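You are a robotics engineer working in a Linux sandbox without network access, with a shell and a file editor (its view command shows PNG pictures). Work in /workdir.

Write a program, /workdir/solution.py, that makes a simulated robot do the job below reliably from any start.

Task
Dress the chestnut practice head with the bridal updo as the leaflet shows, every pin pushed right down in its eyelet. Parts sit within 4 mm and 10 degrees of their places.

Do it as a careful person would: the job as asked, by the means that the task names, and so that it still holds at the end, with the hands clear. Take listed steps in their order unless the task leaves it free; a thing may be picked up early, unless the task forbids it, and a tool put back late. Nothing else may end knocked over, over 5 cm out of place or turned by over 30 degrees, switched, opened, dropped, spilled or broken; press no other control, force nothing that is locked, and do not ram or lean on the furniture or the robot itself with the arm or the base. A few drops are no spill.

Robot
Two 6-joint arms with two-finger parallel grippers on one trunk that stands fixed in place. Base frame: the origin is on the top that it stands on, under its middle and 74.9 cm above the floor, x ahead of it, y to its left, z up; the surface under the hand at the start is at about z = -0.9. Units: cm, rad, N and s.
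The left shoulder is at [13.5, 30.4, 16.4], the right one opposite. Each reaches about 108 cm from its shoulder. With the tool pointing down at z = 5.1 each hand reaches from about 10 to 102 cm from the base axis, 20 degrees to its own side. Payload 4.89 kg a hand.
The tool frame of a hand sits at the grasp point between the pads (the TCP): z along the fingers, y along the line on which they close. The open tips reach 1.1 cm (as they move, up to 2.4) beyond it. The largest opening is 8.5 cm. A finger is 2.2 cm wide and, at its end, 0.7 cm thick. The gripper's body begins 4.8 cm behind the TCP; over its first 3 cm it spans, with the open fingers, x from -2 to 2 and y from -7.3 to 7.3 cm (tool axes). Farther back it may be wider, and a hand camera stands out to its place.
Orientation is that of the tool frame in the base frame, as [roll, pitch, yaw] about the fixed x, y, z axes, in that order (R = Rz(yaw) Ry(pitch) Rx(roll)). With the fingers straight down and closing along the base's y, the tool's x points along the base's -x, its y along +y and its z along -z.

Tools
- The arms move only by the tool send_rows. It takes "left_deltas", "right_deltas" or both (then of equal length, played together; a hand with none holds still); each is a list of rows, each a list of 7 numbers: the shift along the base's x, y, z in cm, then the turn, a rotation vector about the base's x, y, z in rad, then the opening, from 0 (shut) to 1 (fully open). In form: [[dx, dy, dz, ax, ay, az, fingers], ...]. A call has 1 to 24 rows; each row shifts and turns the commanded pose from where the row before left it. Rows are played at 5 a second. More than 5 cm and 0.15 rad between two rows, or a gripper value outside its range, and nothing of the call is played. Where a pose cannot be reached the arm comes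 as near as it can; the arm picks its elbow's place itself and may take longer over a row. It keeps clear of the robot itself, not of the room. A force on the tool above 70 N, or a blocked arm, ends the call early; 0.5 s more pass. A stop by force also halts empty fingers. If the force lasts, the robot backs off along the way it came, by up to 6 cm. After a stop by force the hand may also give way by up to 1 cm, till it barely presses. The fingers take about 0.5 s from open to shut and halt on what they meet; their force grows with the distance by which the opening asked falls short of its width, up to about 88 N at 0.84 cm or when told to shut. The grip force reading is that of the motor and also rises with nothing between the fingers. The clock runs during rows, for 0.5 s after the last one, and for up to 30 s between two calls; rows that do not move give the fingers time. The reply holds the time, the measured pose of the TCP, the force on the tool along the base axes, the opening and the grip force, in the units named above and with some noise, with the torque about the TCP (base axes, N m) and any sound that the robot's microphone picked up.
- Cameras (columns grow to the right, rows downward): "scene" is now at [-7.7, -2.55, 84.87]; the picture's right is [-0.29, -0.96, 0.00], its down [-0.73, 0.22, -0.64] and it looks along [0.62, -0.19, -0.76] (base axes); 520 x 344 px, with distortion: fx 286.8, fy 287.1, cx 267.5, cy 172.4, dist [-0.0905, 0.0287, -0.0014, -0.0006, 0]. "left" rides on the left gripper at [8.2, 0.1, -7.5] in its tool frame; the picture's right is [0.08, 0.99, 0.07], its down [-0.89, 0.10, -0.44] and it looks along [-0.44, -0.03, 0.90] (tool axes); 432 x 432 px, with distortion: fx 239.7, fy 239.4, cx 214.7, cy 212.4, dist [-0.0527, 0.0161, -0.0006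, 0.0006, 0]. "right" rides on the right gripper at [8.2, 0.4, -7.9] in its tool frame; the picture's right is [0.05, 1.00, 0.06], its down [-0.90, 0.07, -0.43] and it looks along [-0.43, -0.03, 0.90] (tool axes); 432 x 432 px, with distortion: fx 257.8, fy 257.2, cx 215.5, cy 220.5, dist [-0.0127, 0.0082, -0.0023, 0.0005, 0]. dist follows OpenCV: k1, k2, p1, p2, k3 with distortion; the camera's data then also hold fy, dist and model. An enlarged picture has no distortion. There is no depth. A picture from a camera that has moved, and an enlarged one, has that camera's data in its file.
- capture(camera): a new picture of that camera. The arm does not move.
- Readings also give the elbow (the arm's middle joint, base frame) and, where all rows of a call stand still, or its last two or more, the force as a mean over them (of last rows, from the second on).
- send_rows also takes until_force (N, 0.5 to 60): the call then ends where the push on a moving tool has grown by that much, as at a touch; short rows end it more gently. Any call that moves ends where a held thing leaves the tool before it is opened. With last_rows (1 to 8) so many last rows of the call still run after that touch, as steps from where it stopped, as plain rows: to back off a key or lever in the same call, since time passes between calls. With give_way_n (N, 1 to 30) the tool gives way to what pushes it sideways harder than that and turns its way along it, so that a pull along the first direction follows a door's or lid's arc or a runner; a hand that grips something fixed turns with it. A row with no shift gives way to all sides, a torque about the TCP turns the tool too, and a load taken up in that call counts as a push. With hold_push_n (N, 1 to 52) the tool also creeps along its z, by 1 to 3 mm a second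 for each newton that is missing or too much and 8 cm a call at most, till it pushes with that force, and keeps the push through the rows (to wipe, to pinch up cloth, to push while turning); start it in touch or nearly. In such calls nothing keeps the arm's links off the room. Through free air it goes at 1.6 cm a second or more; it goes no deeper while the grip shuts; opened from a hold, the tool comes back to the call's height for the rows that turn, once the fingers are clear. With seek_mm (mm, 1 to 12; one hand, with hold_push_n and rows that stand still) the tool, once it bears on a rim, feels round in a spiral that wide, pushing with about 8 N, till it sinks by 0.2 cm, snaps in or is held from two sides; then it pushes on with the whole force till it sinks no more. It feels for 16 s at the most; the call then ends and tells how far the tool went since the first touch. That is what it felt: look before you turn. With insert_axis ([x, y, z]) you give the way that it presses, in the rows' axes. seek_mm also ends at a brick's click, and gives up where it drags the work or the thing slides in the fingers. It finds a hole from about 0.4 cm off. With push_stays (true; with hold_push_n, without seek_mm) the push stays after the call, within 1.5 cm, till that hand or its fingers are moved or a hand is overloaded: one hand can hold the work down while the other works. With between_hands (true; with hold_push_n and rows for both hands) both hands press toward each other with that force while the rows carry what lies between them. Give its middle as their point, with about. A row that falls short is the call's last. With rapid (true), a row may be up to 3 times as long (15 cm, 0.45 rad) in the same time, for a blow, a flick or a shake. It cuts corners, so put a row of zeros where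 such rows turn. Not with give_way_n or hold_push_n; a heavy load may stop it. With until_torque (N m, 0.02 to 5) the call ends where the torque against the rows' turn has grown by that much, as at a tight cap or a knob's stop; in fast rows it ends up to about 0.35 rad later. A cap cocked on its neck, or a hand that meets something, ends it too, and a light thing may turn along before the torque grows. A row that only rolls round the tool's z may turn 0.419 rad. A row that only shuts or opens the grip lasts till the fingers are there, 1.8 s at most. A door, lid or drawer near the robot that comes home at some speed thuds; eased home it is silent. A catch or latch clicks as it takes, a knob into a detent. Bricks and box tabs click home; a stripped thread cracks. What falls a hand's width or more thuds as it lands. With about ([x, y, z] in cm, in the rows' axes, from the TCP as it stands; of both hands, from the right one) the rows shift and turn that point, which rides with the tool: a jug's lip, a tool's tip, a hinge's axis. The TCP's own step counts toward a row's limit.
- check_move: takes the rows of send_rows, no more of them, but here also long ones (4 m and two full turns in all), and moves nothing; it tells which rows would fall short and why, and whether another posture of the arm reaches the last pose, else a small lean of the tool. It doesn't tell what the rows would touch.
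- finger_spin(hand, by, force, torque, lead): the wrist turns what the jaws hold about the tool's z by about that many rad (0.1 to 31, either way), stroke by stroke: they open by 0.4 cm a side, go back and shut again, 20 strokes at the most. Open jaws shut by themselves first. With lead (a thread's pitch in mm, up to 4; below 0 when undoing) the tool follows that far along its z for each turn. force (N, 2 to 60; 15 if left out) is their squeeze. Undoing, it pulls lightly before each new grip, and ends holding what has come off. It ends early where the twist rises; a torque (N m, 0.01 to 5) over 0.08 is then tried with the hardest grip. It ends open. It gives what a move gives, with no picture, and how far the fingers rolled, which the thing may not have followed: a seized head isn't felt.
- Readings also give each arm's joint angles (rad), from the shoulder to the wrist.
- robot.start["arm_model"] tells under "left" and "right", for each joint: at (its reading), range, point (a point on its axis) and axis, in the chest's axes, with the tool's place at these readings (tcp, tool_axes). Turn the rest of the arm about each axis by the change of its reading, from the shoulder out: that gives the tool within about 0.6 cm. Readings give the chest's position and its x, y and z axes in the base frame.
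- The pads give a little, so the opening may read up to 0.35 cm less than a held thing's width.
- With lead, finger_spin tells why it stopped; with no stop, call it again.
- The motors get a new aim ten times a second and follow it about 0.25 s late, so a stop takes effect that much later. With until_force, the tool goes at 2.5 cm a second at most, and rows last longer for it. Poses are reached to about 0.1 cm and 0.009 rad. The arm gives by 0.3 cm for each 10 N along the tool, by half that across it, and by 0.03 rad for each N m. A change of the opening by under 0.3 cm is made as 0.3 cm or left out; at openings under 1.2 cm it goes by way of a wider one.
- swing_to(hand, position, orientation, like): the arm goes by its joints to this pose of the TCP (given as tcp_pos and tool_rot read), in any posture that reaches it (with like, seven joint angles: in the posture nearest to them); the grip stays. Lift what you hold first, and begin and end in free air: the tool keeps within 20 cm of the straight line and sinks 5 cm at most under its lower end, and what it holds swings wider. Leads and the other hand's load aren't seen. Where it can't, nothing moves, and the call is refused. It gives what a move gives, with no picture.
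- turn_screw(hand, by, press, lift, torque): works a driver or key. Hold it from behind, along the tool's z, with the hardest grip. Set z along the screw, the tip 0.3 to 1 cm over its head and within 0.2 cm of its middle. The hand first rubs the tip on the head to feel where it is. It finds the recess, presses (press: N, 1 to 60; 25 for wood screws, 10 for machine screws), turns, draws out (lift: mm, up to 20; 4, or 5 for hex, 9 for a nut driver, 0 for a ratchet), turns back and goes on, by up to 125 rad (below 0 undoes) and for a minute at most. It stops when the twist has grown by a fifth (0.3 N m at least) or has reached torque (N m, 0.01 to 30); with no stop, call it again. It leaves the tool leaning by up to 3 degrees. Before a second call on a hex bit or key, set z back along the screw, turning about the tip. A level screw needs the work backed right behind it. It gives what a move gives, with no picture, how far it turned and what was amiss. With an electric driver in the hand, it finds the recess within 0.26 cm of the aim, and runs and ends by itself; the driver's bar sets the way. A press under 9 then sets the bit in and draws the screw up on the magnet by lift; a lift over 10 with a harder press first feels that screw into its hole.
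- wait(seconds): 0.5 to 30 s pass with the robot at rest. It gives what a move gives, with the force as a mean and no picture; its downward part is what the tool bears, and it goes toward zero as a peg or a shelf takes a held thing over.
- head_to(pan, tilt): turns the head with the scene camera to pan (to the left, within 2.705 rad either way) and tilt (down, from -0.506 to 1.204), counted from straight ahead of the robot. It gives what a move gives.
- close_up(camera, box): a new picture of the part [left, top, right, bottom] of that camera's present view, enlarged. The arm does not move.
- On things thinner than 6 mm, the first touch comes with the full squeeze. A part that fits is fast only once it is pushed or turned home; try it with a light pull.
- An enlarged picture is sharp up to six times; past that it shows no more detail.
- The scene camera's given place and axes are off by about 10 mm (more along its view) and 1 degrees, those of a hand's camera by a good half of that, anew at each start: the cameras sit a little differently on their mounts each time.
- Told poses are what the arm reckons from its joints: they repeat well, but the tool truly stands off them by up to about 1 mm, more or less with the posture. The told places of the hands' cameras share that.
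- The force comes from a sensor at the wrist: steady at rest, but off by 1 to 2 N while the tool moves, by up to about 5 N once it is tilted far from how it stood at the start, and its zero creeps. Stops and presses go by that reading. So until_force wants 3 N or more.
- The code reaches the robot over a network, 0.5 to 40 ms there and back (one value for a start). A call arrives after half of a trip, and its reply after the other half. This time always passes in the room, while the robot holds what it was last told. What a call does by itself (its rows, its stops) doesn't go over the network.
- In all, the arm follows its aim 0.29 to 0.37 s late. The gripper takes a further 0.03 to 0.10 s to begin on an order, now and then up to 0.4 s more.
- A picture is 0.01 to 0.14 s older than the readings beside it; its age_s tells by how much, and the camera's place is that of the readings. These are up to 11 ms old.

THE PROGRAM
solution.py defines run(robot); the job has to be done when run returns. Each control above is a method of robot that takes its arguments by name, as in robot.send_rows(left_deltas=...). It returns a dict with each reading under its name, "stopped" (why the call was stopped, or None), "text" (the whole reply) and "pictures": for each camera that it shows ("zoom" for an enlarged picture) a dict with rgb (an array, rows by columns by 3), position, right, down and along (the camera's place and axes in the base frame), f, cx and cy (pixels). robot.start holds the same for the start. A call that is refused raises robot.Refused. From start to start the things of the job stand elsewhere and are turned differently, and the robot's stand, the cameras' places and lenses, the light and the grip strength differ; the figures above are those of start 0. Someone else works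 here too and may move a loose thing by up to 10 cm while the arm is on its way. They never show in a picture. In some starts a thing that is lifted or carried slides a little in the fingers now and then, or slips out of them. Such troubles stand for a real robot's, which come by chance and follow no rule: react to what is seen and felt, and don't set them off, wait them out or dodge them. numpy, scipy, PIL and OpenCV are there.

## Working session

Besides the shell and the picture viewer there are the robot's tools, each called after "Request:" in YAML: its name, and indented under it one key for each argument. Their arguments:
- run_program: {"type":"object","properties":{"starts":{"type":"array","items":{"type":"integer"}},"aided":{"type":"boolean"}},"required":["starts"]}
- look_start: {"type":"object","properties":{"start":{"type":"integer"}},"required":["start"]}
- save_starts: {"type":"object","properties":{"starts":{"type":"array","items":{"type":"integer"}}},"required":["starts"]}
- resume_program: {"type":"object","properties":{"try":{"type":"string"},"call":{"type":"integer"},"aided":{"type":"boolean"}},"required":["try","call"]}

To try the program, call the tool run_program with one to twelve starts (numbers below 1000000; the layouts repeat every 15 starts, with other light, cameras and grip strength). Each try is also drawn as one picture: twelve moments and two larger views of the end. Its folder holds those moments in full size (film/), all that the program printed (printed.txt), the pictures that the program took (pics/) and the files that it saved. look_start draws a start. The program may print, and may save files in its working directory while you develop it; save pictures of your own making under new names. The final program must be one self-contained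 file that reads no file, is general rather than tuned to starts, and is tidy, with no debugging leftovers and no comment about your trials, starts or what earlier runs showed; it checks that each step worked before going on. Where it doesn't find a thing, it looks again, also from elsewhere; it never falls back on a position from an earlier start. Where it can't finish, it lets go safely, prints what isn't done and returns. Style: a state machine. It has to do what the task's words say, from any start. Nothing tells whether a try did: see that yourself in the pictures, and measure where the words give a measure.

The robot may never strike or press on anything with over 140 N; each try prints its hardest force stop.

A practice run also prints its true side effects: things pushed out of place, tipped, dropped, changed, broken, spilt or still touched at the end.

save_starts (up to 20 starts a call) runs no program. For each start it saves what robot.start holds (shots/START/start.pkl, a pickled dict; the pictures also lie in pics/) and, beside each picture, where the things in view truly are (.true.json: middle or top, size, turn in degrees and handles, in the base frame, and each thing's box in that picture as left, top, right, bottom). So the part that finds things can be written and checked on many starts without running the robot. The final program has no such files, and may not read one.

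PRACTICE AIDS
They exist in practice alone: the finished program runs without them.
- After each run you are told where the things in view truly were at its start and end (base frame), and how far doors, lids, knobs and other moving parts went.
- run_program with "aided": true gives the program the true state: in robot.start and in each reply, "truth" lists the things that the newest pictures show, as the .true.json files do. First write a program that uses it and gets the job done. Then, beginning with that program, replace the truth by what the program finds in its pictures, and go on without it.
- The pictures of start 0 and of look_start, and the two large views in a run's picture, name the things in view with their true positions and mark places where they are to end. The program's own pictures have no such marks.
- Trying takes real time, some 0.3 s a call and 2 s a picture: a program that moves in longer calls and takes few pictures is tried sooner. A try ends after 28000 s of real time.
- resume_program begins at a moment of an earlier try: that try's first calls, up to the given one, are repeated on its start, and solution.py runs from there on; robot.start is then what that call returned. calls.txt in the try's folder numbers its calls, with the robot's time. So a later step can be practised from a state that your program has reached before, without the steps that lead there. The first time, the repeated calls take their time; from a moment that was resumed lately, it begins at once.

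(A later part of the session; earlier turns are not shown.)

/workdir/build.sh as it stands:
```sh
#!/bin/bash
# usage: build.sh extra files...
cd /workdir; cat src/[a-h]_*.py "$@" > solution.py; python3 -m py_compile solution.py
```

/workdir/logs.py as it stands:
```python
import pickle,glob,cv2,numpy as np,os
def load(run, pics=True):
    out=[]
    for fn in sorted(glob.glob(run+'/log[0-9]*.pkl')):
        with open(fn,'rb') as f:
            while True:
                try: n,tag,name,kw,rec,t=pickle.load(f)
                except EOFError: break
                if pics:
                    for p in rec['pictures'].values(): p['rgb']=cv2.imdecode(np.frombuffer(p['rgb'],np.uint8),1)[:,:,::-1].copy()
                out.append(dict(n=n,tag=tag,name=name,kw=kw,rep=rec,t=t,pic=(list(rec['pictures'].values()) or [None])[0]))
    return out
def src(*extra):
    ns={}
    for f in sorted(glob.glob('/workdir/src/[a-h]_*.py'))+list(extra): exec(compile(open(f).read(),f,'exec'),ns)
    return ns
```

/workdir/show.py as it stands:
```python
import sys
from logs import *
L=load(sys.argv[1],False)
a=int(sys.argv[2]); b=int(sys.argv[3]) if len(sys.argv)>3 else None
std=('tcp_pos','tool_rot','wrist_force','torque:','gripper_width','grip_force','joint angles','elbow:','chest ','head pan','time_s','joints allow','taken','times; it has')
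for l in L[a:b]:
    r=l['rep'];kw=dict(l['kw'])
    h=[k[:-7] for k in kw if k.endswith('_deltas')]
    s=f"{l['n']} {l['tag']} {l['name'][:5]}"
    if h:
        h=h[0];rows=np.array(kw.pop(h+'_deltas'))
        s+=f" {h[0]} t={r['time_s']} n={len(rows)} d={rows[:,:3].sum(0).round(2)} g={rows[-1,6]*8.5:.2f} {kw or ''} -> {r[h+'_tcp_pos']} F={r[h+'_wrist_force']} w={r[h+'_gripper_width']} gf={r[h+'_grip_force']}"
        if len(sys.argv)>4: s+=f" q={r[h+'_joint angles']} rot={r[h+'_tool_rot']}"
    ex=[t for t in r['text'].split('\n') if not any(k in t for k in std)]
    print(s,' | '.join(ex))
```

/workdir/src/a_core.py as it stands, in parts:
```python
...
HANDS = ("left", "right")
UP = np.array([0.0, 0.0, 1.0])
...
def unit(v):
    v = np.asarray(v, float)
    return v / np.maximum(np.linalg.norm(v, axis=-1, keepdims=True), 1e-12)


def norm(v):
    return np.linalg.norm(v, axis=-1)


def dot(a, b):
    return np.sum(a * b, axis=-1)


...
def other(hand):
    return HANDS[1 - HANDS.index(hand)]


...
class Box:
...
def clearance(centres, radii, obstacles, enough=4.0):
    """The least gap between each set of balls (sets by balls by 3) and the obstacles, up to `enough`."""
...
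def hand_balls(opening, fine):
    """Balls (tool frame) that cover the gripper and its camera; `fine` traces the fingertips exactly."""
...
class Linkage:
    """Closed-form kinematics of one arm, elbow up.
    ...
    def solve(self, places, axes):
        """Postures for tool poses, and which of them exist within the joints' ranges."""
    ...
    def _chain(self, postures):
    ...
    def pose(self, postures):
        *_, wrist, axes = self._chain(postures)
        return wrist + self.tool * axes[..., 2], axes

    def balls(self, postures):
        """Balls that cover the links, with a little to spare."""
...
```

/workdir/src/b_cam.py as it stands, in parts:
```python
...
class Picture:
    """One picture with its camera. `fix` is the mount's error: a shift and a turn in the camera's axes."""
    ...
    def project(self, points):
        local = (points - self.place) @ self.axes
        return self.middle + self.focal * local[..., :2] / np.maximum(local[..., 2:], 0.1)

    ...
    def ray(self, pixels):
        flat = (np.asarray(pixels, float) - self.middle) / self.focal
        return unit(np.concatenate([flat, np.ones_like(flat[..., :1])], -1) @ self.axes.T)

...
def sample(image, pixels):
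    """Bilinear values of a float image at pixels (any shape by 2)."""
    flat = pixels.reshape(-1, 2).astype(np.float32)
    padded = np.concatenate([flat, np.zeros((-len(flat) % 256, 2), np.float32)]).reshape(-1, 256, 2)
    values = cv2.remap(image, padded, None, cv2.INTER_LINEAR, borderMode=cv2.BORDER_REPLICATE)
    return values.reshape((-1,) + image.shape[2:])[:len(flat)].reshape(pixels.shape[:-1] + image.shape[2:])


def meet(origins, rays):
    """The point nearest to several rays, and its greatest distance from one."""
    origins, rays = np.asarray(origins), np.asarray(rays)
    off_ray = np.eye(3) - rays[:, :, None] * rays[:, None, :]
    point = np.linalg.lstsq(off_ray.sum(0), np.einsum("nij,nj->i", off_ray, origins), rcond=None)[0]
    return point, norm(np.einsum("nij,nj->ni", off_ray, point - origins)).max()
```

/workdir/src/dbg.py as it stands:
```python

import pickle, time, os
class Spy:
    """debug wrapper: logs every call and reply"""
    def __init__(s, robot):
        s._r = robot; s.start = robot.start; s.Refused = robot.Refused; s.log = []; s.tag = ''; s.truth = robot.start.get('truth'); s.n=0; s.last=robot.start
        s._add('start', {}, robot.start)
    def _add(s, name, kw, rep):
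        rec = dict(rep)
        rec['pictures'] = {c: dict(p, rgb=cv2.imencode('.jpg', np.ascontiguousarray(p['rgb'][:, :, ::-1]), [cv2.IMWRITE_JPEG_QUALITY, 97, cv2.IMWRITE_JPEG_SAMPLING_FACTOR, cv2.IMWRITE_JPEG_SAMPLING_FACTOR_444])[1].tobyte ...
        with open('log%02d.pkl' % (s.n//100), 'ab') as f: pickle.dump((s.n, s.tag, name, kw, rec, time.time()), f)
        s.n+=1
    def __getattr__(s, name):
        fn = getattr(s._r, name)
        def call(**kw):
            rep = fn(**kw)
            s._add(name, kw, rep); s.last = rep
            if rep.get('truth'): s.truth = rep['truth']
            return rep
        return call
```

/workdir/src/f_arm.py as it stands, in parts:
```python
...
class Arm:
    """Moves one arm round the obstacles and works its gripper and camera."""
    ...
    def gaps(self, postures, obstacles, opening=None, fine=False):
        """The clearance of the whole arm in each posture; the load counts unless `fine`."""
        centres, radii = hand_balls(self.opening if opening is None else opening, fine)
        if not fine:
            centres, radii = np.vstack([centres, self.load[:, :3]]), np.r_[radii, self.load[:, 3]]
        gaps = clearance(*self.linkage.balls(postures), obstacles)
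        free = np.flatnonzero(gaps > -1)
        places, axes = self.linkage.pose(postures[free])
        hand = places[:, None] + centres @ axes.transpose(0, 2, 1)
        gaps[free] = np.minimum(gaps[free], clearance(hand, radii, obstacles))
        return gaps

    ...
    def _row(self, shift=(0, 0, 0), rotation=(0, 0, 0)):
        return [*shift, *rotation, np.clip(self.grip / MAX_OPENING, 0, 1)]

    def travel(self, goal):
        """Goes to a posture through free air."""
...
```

```bash
cd /workdir; python3 - <<'EOF'
from logs import *
globals().update(src())
L=load('runs/009_start4',False)
st=L[0]['rep']; K=Linkage(st['arm_model']['left'],np.array(st['chest position']))
r=L[11]['rep']; p=np.array(r['left_tcp_pos']);R=Rotation.from_euler('xyz',r['left_tool_rot']).as_matrix()
q=K.solve(p,R)[0];print(q)
c,ra=K.balls(q);hc,hr=hand_balls(8.5,False);hc=p+hc@R.T
D=norm(c[:,None]-hc)-ra[:,None]-hr
print(D.min(1).round(1)); print(D.argmin(1)); print((norm(c[:,None]-c[-4:])-ra[:,None]-ra[-4:]).min(1).round(1))
EOF
cat > src/x2.py <<'EOF'

def run(robot):
    robot = Spy(robot)
    obst = [Box([60,0,-10.0],np.eye(3),[300,300,20]), Box([75,0,14],np.eye(3),[84,160,30])]
    arms = {h: Arm(robot,h,lambda: list(obst)) for h in HANDS}
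    for h in HANDS: arms[h].partner = arms[other(h)]
    park=lambda h: arms[h].travel(np.array([(1 if h=='left' else -1)*0.9,-0.1,1.45,1.35,0,0]))
    for h in HANDS: park(h)
    import re
    for h in HANDS:
      a=arms[h]
      for pitch in ((-0.5,0,0.5,1.0,1.4,1.8,2.2,2.6,3.0,3.3) if h=='left' else (1.0,1.8,2.6)):
        for roll in ((0,-1.6,1.6) if pitch in (0,1.8) else (0,)):
          q0=np.array([0.3*(1 if h=='left' else -1),-0.1,1.0,pitch,0,roll]); a.travel(q0)
          out=[]
          for s in (-1,1):
            Q=np.linspace(q0,q0+[0,0,0,0,s*1.38,0],24)
            P,A=a.linkage.pose(Q); T=Rotation.from_matrix(A[1:]@A[:-1].transpose(0,2,1)).as_rotvec()
            t=robot.check_move(**{h+'_deltas':[[float(v) for v in a._row(d,w)] for d,w in zip(np.diff(P,axis=0),T)]})['text']
            m=re.search(r'rows? (\d+)',t)
            out.append((s*round(int(m.group(1))*0.06,2),'body' in t) if m and 'short' in t else None)
          print(h,pitch,roll,out)
      print(t)
      park(h)
EOF
./build.sh src/dbg.py src/x2.py
```

```text
[-0.56589466  0.67474491  1.03916295  1.77242456  1.00320849  1.84576394]
[55.8 53.7 51.8 49.9 48.2 46.5 45.  43.6 37.5 37.9 38.7 39.7 40.6 35.4
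 32.5 30.5 27.6 24.7 21.8 19.  16.2 13.4 10.7  7.9  5.3  2.7  2.6  2.3
  3.3  2.5  3.8  5.6  7.8  4.8  1.8 -2.2 -6.2]
[ 4  4  4  4  4  4  4  4  7  4  8  8 22  7  7  7  7  7  7  8  8  8  8  9
  9  9 22 22 22 22 22 22 22 22 22 22 22]
[ 56.8  54.5  52.2  50.   47.9  45.8  43.7  41.7  38.5  38.   37.5  37.2
  37.   36.4  33.4  31.3  28.4  25.4  22.5  19.6  16.6  13.7  10.9   8.
   5.3   4.2   2.3   1.    0.3  -6.   -3.    0.    3.  -10.  -10.  -10.
 -10. ]
```

Request:
run_program:
  starts: [4]
  aided: true

```text
start 4: the program ran to its end; ended at 82 s after 64 calls; force stops 0; side effects: none; picture: runs/010_start4/film.png
truly, at the start (base frame, cm): hair bun middle [73.4, -16.9, 1.3], turned 151.0 degrees; plait ring middle [58.7, 24.8, 0.7], turned 122.0 degrees; pin curl middle [91.1, 3.9, 1.8], turned 125.0 degrees; pin curl middle [96.1, 1.1, 1.8], turned -73.0 degrees; pin curl middle [85.0, -0.1, 1.8], turned -163.0 degrees; pin curl middle [79.6, -29.9, 1.8], turned -45.0 degrees; pin curl middle [91.3, -4.2, 1.8], turned -155.0 degrees; pearl pin middle [86.6, 42.6, 2.9], turned 119.0 degrees; blossom pin middle [82.4, 40.2, 2.7], turned 64.0 degrees; rose pin middle [83.1, -20.7, 0.5], turned -177.0 degrees; leaflet middle [53.6, -23.4, 12.8], turned 92.0 degrees
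truly, at the end (base frame, cm): hair bun middle [73.4, -16.9, 1.3], turned 151.0 degrees; plait ring middle [58.7, 24.8, 0.7], turned 122.0 degrees; pin curl middle [91.1, 3.9, 1.8], turned 125.0 degrees; pin curl middle [96.1, 1.1, 1.8], turned -73.0 degrees; pin curl middle [85.0, -0.1, 1.8], turned -163.0 degrees; pin curl middle [79.6, -29.9, 1.8], turned -45.0 degrees; pin curl middle [91.3, -4.2, 1.8], turned -155.0 degrees; pearl pin middle [86.6, 42.6, 2.9], turned 119.0 degrees; blossom pin middle [82.4, 40.2, 2.7], turned 64.0 degrees; rose pin middle [83.1, -20.7, 0.5], turned -177.0 degrees
left -0.5 0 [None, (0.12, True)]
left 0 0 [None, None]
left 0 -1.6 [None, (0.48, True)]
left 0 1.6 [None, (0.42, True)]
left 0.5 0 [None, None]
left 1.0 0 [None, None]
left 1.4 0 [None, None]
left 1.8 0 [None, None]
left 1.8 -1.6 [None, (1.14, True)]
left 1.8 1.6 [None, (1.14, True)]
left 2.2 0 [None, None]
left 2.6 0 [None, None]
left 3.0 0 [None, None]
left 3.3 0 [None, None]
every row is in reach
right 1.0 0 [None, None]
right 1.8 0 [None, None]
right 1.8 -1.6 [(-1.14, True), None]
right 1.8 1.6 [(-1.14, True), None]
right 2.6 0 [None, None]
every row is in reach
```

```bash
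cd /workdir; python3 - <<'EOF'
from logs import *
globals().update(src())
L=load('runs/009_start4',False)
st=L[0]['rep']; K=Linkage(st['arm_model']['left'],np.array(st['chest position']))
for pitch,roll,y in ((-0.5,0,0.09),(0,-1.6,.45),(0,1.6,.39),(1.8,1.6,1.11),(1.8,-1.6,1.11),(1.77,1.85,1.03),(0,0,1.38),(.5,0,1.38),(1.8,0,1.38),(3.3,0,1.38),(-.5,0,-1.38),(0,0,.7),(1.4,0,0),(0.5,0,0)):
    q=np.array([.3,-.1,1,pitch,y,roll]);p,R=K.pose(q)
    c,ra=K.balls(q);hc,hr=hand_balls(8.5,False);hc=p+hc@R.T
    D=(norm(c[:,None]-hc)-ra[:,None]-hr)[13:29]
    print(pitch,roll,y,D.min().round(1),np.unravel_index(D.argmin(),D.shape)[0]+13,D.min(0)[-5:].round(1), D[:12].min(0)[-5:].round(1))
EOF
```

```text
-0.5 0 0.09 -1.5 18 [3.5 2.5 2.9 4.7 4.9] [3.5 2.5 2.9 4.7 4.9]
0 -1.6 0.45 -0.5 19 [3.6 2.9 3.4 8.2 9. ] [3.6 2.9 3.4 8.2 9. ]
0 1.6 0.39 -0.1 19 [4.1 3.3 3.8 3.3 2.3] [4.1 3.3 3.8 3.3 2.3]
1.8 1.6 1.11 1.9 27 [4.8 2.6 1.9 3.1 2.3] [8.  5.7 5.2 6.5 6.2]
1.8 -1.6 1.11 1.9 27 [4.8 2.6 1.9 8.1 9.8] [ 8.   5.7  5.2 10.9 12.4]
1.77 1.85 1.03 2.2 27 [5.6 3.2 2.2 4.7 4.4] [8.6 6.2 5.6 8.  8.2]
0 0 1.38 -5.2 24 [ 2.8  1.   0.9 -2.4 -5.2] [ 3.1  1.   0.9 -2.4 -5.2]
0.5 0 1.38 -4.9 25 [ 2.8  1.3  0.9 -1.7 -4.9] [ 4.6  2.5  2.3 -1.  -4.3]
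1.8 0 1.38 -4.9 25 [ 2.8  1.3  0.9 -1.7 -4.9] [ 6.6  4.4  4.2  1.3 -1.8]
3.3 0 1.38 -4.9 25 [ 2.8  1.3  0.9 -1.7 -4.9] [ 4.5  2.1  1.7  0.  -1.5]
-0.5 0 -1.38 9.1 28 [15.9 11.9  9.1 11.9 11.8] [22.8 18.6 15.6 19.7 19.9]
0 0 0.7 -5.2 21 [ 2.5  1.6  2.1 -1.2 -5.2] [ 2.5  1.6  2.1 -1.2 -5.2]
1.4 0 0 6.2 28 [12.6  8.7  6.2  8.3  8.1] [17.  13.7 11.8 13.  12.1]
0.5 0 0 6.2 28 [12.6  8.7  6.2  8.3  7.3] [13.6 11.1  9.7  9.6  7.3]
```

```bash
cd /workdir; python3 - <<'EOF'
s=open('src/f_arm.py').read()
s=s.replace('''        gaps = clearance(*self.linkage.balls(postures), obstacles)
        free = np.flatnonzero(gaps > -1)
''','''        gaps = np.where(self.linkage.folded(postures), -9.0, clearance(*self.linkage.balls(postures), obstacles))
        free = np.flatnonzero(gaps > -3)
''')
open('src/f_arm.py','w').write(s)
s=open('src/a_core.py').read()
s=s.rstrip()+'''

    def folded(self, postures):
        """Whether the hand comes too near its own forearm."""
        side, middle, end, _, wrist, axes = self._chain(postures)
        inward = np.sign(self.wrist_side) * side
        hand = np.array([(0, 0, -13, 4.4), (0, 5.1, -6.3, 2.3), (0, -5.1, -6.3, 2.3), (0, 4.6, -1, 1.3),
                         (0, -4.6, -1, 1.3), (8.7, 0, -8.6, 1.0)])
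        points = wrist[:, None] + (hand[:, :3] + [0, 0, self.tool]) @ axes.transpose(0, 2, 1)
        near = np.zeros(len(postures), bool)
        for start, stop in ((middle, end), (end - 2.5 * inward, end + 9 * inward)):
            span, offset = (stop - start)[:, None], points - start[:, None]
            share = np.clip(dot(offset, span) / dot(span, span), 0, 1)
            near |= np.any(norm(offset - share[..., None] * span) < hand[:, 3] + 7.6, 1)
        return near

'''
open('src/a_core.py','w').write(s)
EOF
./build.sh src/dbg.py src/x1.py
```

```text
(no output)
```

Request:
run_program:
  starts: [4]
  aided: true

```text
start 4: the program ran to its end; ended at 141 s after 74 calls; force stops 0; side effects: none; picture: runs/011_start4/film.png
truly, at the start (base frame, cm): hair bun middle [73.4, -16.9, 1.3], turned 151.0 degrees; plait ring middle [58.7, 24.8, 0.7], turned 122.0 degrees; pin curl middle [91.1, 3.9, 1.8], turned 125.0 degrees; pin curl middle [96.1, 1.1, 1.8], turned -73.0 degrees; pin curl middle [85.0, -0.1, 1.8], turned -163.0 degrees; pin curl middle [79.6, -29.9, 1.8], turned -45.0 degrees; pin curl middle [91.3, -4.2, 1.8], turned -155.0 degrees; pearl pin middle [86.6, 42.6, 2.9], turned 119.0 degrees; blossom pin middle [82.4, 40.2, 2.7], turned 64.0 degrees; rose pin middle [83.1, -20.7, 0.5], turned -177.0 degrees; leaflet middle [53.6, -23.4, 12.8], turned 92.0 degrees
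truly, at the end (base frame, cm): hair bun middle [73.4, -16.9, 1.3], turned 151.0 degrees; plait ring middle [58.7, 24.8, 0.7], turned 122.0 degrees; pin curl middle [91.1, 3.9, 1.8], turned 125.0 degrees; pin curl middle [96.1, 1.1, 1.8], turned -73.0 degrees; pin curl middle [85.0, -0.1, 1.8], turned -163.0 degrees; pin curl middle [79.6, -29.9, 1.8], turned -45.0 degrees; pin curl middle [91.3, -4.2, 1.8], turned -155.0 degrees; pearl pin middle [86.6, 42.6, 2.9], turned 119.0 degrees; blossom pin middle [82.4, 40.2, 2.7], turned 64.0 degrees; pearl pin middle [84.3, 46.7, 2.9], turned -179.0 degrees; blossom pin middle [78.5, 42.3, 2.7], turned -174.0 degrees; pearl pin middle [82.0, 50.8, 2.9], turned 177.0 degrees; blossom pin middle [77.8, 48.5, 2.7], turned 158.0 degrees; pearl pin middle [79.6, 54.9, 2.9], turned 17.0 degrees; blossom pin middle [72.9, 52.5, 2.7], turned 134.0 degrees; rose pin middle [83.1, -20.7, 0.5], turned -177.0 degrees
-0.05] [0.04 0.04 0.03 0.01 0.01 0.02]
[0.032 0.011 0.046 0.022 0.046 0.01  0.027 0.05  0.057 0.05 ]
242
236
1258
7 [82.34 12.72 22.74] [-0.45 -0.04 -1.22] [-0.22 -0.66 -0.3 ] [0.05 0.05 0.03 0.02 0.02 0.02]
8 [82.33 12.72 22.74] [-0.42 -0.03 -1.21] [-0.2  -0.71 -0.33] [0.04 0.04 0.02 0.01 0.01 0.02]
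9 [82.33 12.72 22.74] [-0.41 -0.04 -1.22] [-0.22 -0.72 -0.34] [0.04 0.04 0.02 0.01 0.01 0.02]
[0.027 0.027 0.043 0.028 0.016 0.018 0.038 0.012 0.019 0.015]
8.5 8.52 [44.38 50.43  0.69] [-0.4  0.5  1.8] stopped in row 24 (left hand): the force on the tool changed by as much as was asked; the commanded pose now lies on the row's line, as far along as the tool got table -0.4
5 5.04 [44.42 50.43  1.68] [-0.3  0.7  1.7] stopped in row 12 (left hand): the force on the tool changed by as much as was asked; the commanded pose now lies on the row's line, as far along as the tool got table -0.41
3 3.04 [44.39 50.44  1.96] [0.  0.  1.5] stopped in row 11 (left hand): the force on the tool changed by as much as was asked; the commanded pose now lies on the row's line, as far along as the tool got table -0.39
1.5 1.56 [44.38 50.38  2.06] [ 0.1 -0.2  1.2] stopped in row 10 (left hand): the force on the tool changed by as much as was asked; the commanded pose now lies on the row's line, as far along as the tool got table -0.36
0 0.0 [44.29 50.41  1.98] [-0.3  0.3  1.1] stopped in row 10 (left hand): the force on the tool changed by as much as was asked; the commanded pose now lies on the row's line, as far along as the tool got table -0.41
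time_s: 126.3
left_tcp_pos: [44.29, 50.41, 1.98]
left_tool_rot: [3.14, -0.001, -3.138]
left_wrist_force: [-0.3, 0.3, 1.1]
left_torque: [-0.08, -0.03, 0.0]
left_gripper_width: 0.0
left_grip_force: 16.0
left_joint angles: [-0.562, 0.115, 0.0, 2.429, 2.543, 1.574, -0.56]
left_elbow: [10.5, 44.0, 58.62]
right_tcp_pos: [43.87, -68.11, 43.03]
right_tool_rot: [3.14, 0.0, 2.243]
right_wrist_force: [0.3, -0.3, -0.2]
right_torque: [0.04, 0.05, 0.0]
right_gripper_width: 8.52
right_grip_force: 0.0
right_joint angles: [-0.901, -0.101, 0.0, 1.452, 1.351, 1.569, -0.002]
right_elbow: [3.9, -38.19, 58.71]
left joints allow a turn about the tool's z of: [2.443, -3.491]
chest position: [-0.01, -0.01, 16.42]
chest axes: [[1.0, 0.0, 0.0], [0.0, 1.0, 0.0], [0.0, 0.0, 1.0]]
head pan, tilt: [0.0, 0.852]
stopped in row 10 (left hand): the force on the tool changed by as much as was asked; the commanded pose now lies on the row's line, as far along as the tool got
```

```bash
cd /workdir; head -7 runs/011_start4/printed.txt; python3 - <<'EOF'
from logs import *; from mont import mont
globals().update(src())
run='runs/011_start4'
L=load(run)
cal={h:pickle.load(open(f'{run}/{h}.pkl','rb')) for h in HANDS}
top=cal['left'][0]
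A=[]
def plane(p,o,u,v,ur,vr,k):
    U,V=np.meshgrid(np.arange(ur[0],ur[1],1/k),np.arange(vr[1],vr[0],-1/k))
    im=sample(p.rgb.astype(np.float32),p.project(o+U[...,None]*u+V[...,None]*v))
    im=(255*(im/255)**0.7).astype(np.uint8)[:,:,::-1].copy()
    ov=im.copy()
    for a in range(ur[0],ur[1]):
        cv2.line(ov,(int((a-ur[0])*k),0),(int((a-ur[0])*k),2000),(0,255,255) if a%5==0 else (255,255,255),1)
    for a in range(vr[0],vr[1]):
        cv2.line(ov,(0,int((vr[1]-a)*k)),(2000,int((vr[1]-a)*k)),(0,255,255) if a%5==0 else (255,255,255),1)
    im=cv2.addWeighted(im,.75,ov,.25,0)
    for a in range(vr[0],vr[1]):
        if a%5==0: cv2.putText(im,str(a),(0,int((vr[1]-a)*k)),0,.5,(0,0,255),1)
    return im
ls=[Picture(l['pic'],cal['left'][1]) for l in L if l['tag']=='side' and l['pic']]
print(len(ls))
p=ls[0]; u=unit(np.cross(top-p.place,UP))
A.append(plane(p,top,u,UP,(-10,10),(-25,2),26))
st=L[0]['rep']
for i,l in enumerate(L):
    if l['tag']=='gripper' and l['name']=='capture':
        r=L[i-1]['rep'];P=np.array(r['left_tcp_pos']);R=Rotation.from_euler('xyz',r['left_tool_rot']).as_matrix()
        p=Picture(l['pic'],cal['right'][1]); u=np.array([1.,0,0])
        im=plane(p,P,u,UP,(-18,12),(-4,31),20)
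        c,ra=hand_balls(2.5,False);c=P+c@R.T
        K=Linkage(st['arm_model']['left'],np.array(st['chest position']));c2,r2=K.balls(K.solve(P,R)[0])
        for cc,rr in zip(np.vstack([c,c2[-8:]]),np.r_[ra,r2[-8:]]):
            cv2.circle(im,(int(((cc-P)@u+18)*20),int((31-(cc-P)[2])*20)),int(rr*20),(0,255,0),1)
        A.append(im)
cv2.imwrite('tmp/a.png',np.hstack([a[:700] for a in A]))
EOF
```

```text
477
462
2850
7 [82.3  12.7  22.69] [-0.47  0.09 -0.42] [-0.25  0.4  -0.02] [0.04 0.04 0.03 0.01 0.01 0.02]
8 [82.29 12.7  22.69] [-0.48  0.08 -0.43] [-0.25  0.46 -0.06] [0.04 0.04 0.03 0.01 0.01 0.02]
9 [82.29 12.69 22.69] [-0.47  0.1  -0.45] [-0.2   0.41 -0.05] [0.04 0.04 0.03 0.01 0.01 0.02]
[0.032 0.011 0.046 0.022 0.046 0.01  0.027 0.05  0.057 0.05 ]
0Traceback (most recent call last):
  File "<stdin>", line 23, in <module>
IndexError: list index out of range
```

View /workdir/tmp/a.png

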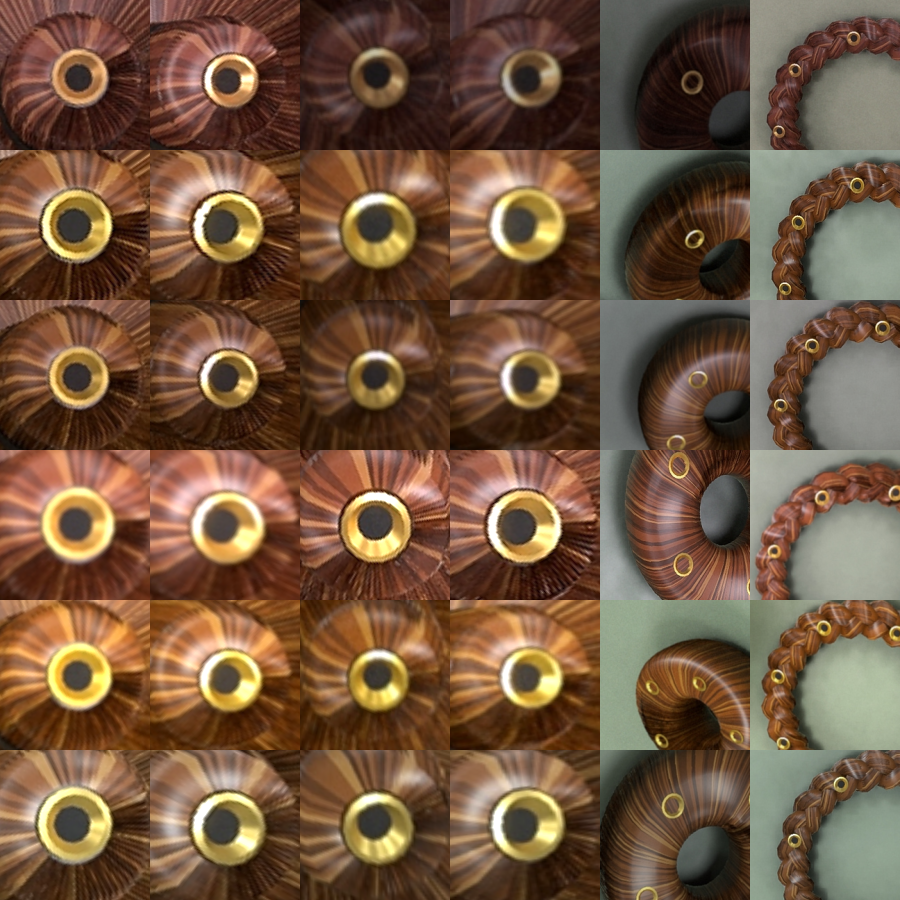

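```bash
cd /workdir; cat >> logs.py <<'EOF'
def plane(p,o,u,v,ur,vr,k,sample,step=1):
    U,V=np.meshgrid(np.arange(ur[0],ur[1],1/k),np.arange(vr[1],vr[0],-1/k))
    im=sample(p.rgb.astype(np.float32),p.project(o+U[...,None]*u+V[...,None]*v))
    im=(255*(im/255)**0.7).astype(np.uint8)[:,:,::-1].copy()
    ov=im.copy()
    for a in np.arange(ur[0],ur[1],step):
        cv2.line(ov,(int((a-ur[0])*k),0),(int((a-ur[0])*k),2000),(0,255,255) if round(a/step)%5==0 else (255,255,255),1)
    for a in np.arange(vr[0],vr[1],step):
        cv2.line(ov,(0,int((vr[1]-a)*k)),(2000,int((vr[1]-a)*k)),(0,255,255) if round(a/step)%5==0 else (255,255,255),1)
    im=cv2.addWeighted(im,.75,ov,.25,0)
    for a in np.arange(vr[0],vr[1],step):
        if round(a/step)%5==0: cv2.putText(im,'%g'%round(a,2),(0,int((vr[1]-a)*k)),0,.5,(0,0,255),1)
    return im
EOF
python3 - <<'EOF'
from logs import *; from mont import mont
globals().update(src())
run='runs/011_start4'
L=load(run)
cal={h:pickle.load(open(f'{run}/{h}.pkl','rb')) for h in HANDS}
A=[]
M=pickle.load(open('runs/005_start0/log.pkl','rb'))
ps=[Picture(p,np.zeros(6)) for n,r in M for p in r['pictures'].values()]
a,b=ps[12],ps[14]
top,e=meet([a.place,b.place],[a.ray([246,368]),b.ray([1056-864,362])]);print(top,e)
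A.append(plane(a,top,unit(np.cross(top-a.place,UP))*0.933,UP*0.933,(-10,10),(-25,2),26,sample))
st=L[0]['rep']
for i,l in enumerate(L):
    if l['tag']=='gripper' and l['name']=='capture':
        r=L[i-1]['rep'];P=np.array(r['left_tcp_pos']);R=Rotation.from_euler('xyz',r['left_tool_rot']).as_matrix()
        p=Picture(l['pic'],cal['right'][1]); u=np.array([1.,0,0])
        im=plane(p,P,u,UP,(-18,12),(-4,31),20,sample)
        c,ra=hand_balls(2.5,False);c=P+c@R.T
        K=Linkage(st['arm_model']['left'],np.array(st['chest position']));c2,r2=K.balls(K.solve(P,R)[0])
        for cc,rr in zip(np.vstack([c,c2[-8:]]),np.r_[ra,r2[-8:]]):
            cv2.circle(im,(int(((cc-P)@u+18)*20),int((31-(cc-P)[2])*20)),int(rr*20),(0,255,0),1)
        A.append(im)
cv2.imwrite('tmp/a.png',np.hstack([a[:700] for a in A]))
EOF
```

```text
[ 77.9561378  -20.4616301   20.44756407] 0.019729944770303237
```

View /workdir/tmp/a.png

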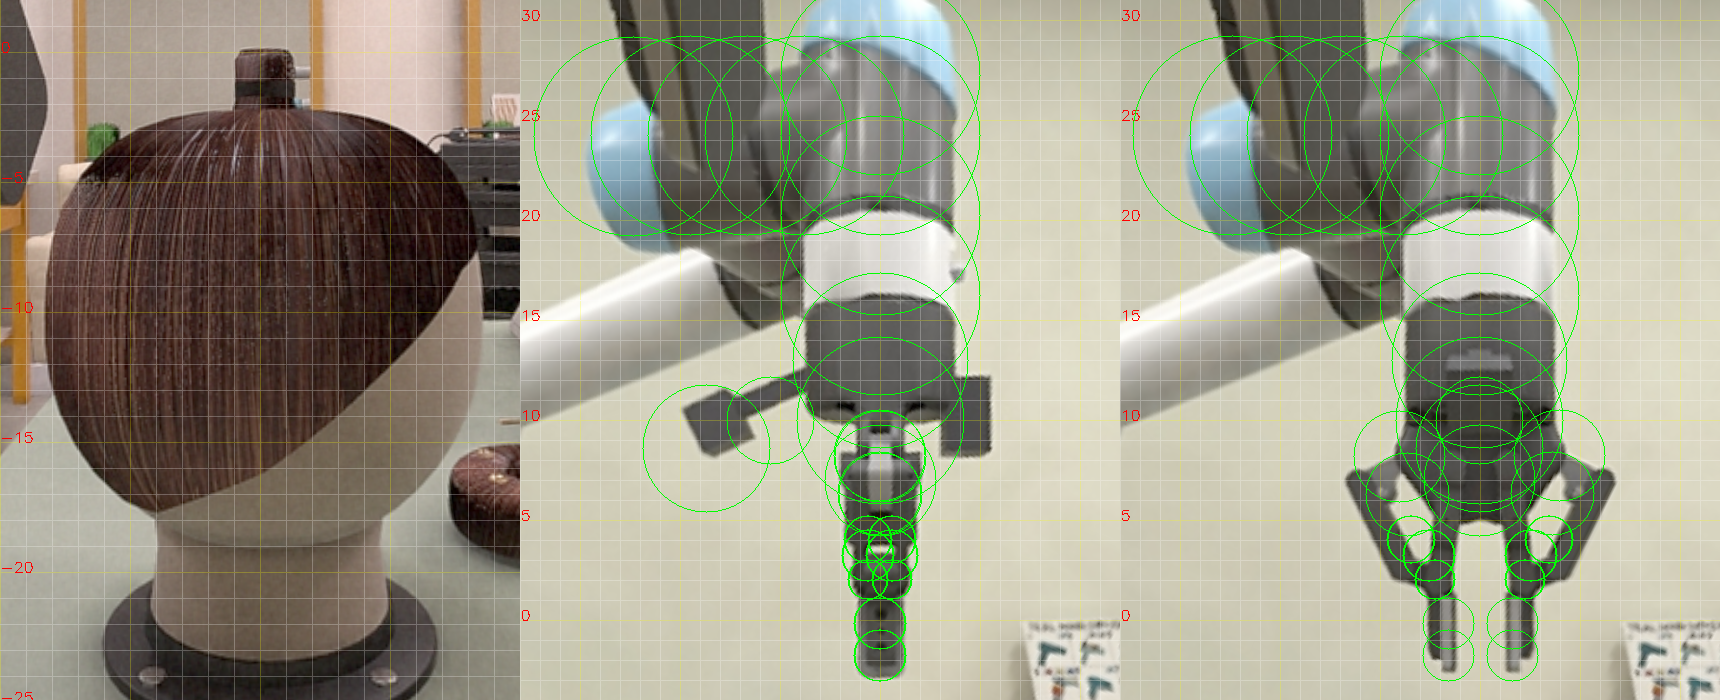

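```bash
cd /workdir && ls -la . src runs | head -80 && wc -l src/*
```

```text
.:
total 96
drwxr-xr-x  9 agent agent  4096 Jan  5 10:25 .
drwxr-xr-x 22 root  root   4096 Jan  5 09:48 ..
drwxr-xr-x  2 agent agent  4096 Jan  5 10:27 __pycache__
-rwxr-xr-x  1 agent agent   131 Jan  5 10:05 build.sh
-rw-r--r--  1 agent agent  1971 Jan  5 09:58 lib0.py
-rw-r--r--  1 agent agent  1530 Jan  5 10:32 logs.py
-rw-r--r--  1 agent agent   824 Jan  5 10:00 mont.py
drwxr-xr-x  2 agent agent  4096 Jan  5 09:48 pics
drwxr-xr-x 24 agent agent  4096 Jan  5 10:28 runs
drwxr-xr-x 18 agent agent  4096 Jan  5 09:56 shots
-rw-r--r--  1 agent agent   899 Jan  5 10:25 show.py
-rw-r--r--  1 agent agent 34981 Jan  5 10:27 solution.py
drwxr-xr-x  2 agent agent  4096 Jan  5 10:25 src
drwxr-xr-x  3 agent agent  4096 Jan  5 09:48 start0
drwxr-xr-x  2 agent agent  4096 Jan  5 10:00 tmp

runs:
total 96
drwxr-xr-x 24 agent agent 4096 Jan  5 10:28 .
drwxr-xr-x  9 agent agent 4096 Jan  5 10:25 ..
drwxr-xr-x  3 agent agent 4096 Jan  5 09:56 002_start0
drwxr-xr-x  4 agent agent 4096 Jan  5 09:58 003_start0
drwxr-xr-x  4 agent agent 4096 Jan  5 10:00 004_start0
drwxr-xr-x  4 agent agent 4096 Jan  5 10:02 005_start0
drwxr-xr-x  4 agent agent 4096 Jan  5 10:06 006_start4
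drwxr-xr-x  4 agent agent 4096 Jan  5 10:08 007_start0
drwxr-xr-x  4 agent agent 4096 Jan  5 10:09 007_start10
drwxr-xr-x  4 agent agent 4096 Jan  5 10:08 007_start11
drwxr-xr-x  4 agent agent 4096 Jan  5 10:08 007_start12
drwxr-xr-x  4 agent agent 4096 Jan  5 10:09 007_start13
drwxr-xr-x  4 agent agent 4096 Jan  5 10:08 007_start2
drwxr-xr-x  4 agent agent 4096 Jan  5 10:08 007_start3
drwxr-xr-x  4 agent agent 4096 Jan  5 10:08 007_start4
drwxr-xr-x  4 agent agent 4096 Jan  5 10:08 007_start6
drwxr-xr-x  4 agent agent 4096 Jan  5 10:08 007_start7
drwxr-xr-x  4 agent agent 4096 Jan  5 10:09 007_start8
drwxr-xr-x  4 agent agent 4096 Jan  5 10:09 007_start9
drwxr-xr-x  4 agent agent 4096 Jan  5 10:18 008_start0
drwxr-xr-x  4 agent agent 4096 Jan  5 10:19 008_start4
drwxr-xr-x  4 agent agent 4096 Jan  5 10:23 009_start4
drwxr-xr-x  4 agent agent 4096 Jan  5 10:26 010_start4
drwxr-xr-x  4 agent agent 4096 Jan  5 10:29 011_start4

src:
total 56
drwxr-xr-x 2 agent agent  4096 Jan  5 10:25 .
drwxr-xr-x 9 agent agent  4096 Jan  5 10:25 ..
-rw-r--r-- 1 agent agent 10376 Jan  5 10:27 a_core.py
-rw-r--r-- 1 agent agent  3138 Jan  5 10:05 b_cam.py
-rw-r--r-- 1 agent agent  7413 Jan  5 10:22 c_see.py
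-rw-r--r-- 1 agent agent  1031 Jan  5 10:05 dbg.py
-rw-r--r-- 1 agent agent  9850 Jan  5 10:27 f_arm.py
-rw-r--r-- 1 agent agent  3173 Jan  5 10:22 x1.py
-rw-r--r-- 1 agent agent  1205 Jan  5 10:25 x2.py
  240 src/a_core.py
   65 src/b_cam.py
  155 src/c_see.py
   20 src/dbg.py
  191 src/f_arm.py
   66 src/x1.py
   24 src/x2.py
  761 total
```

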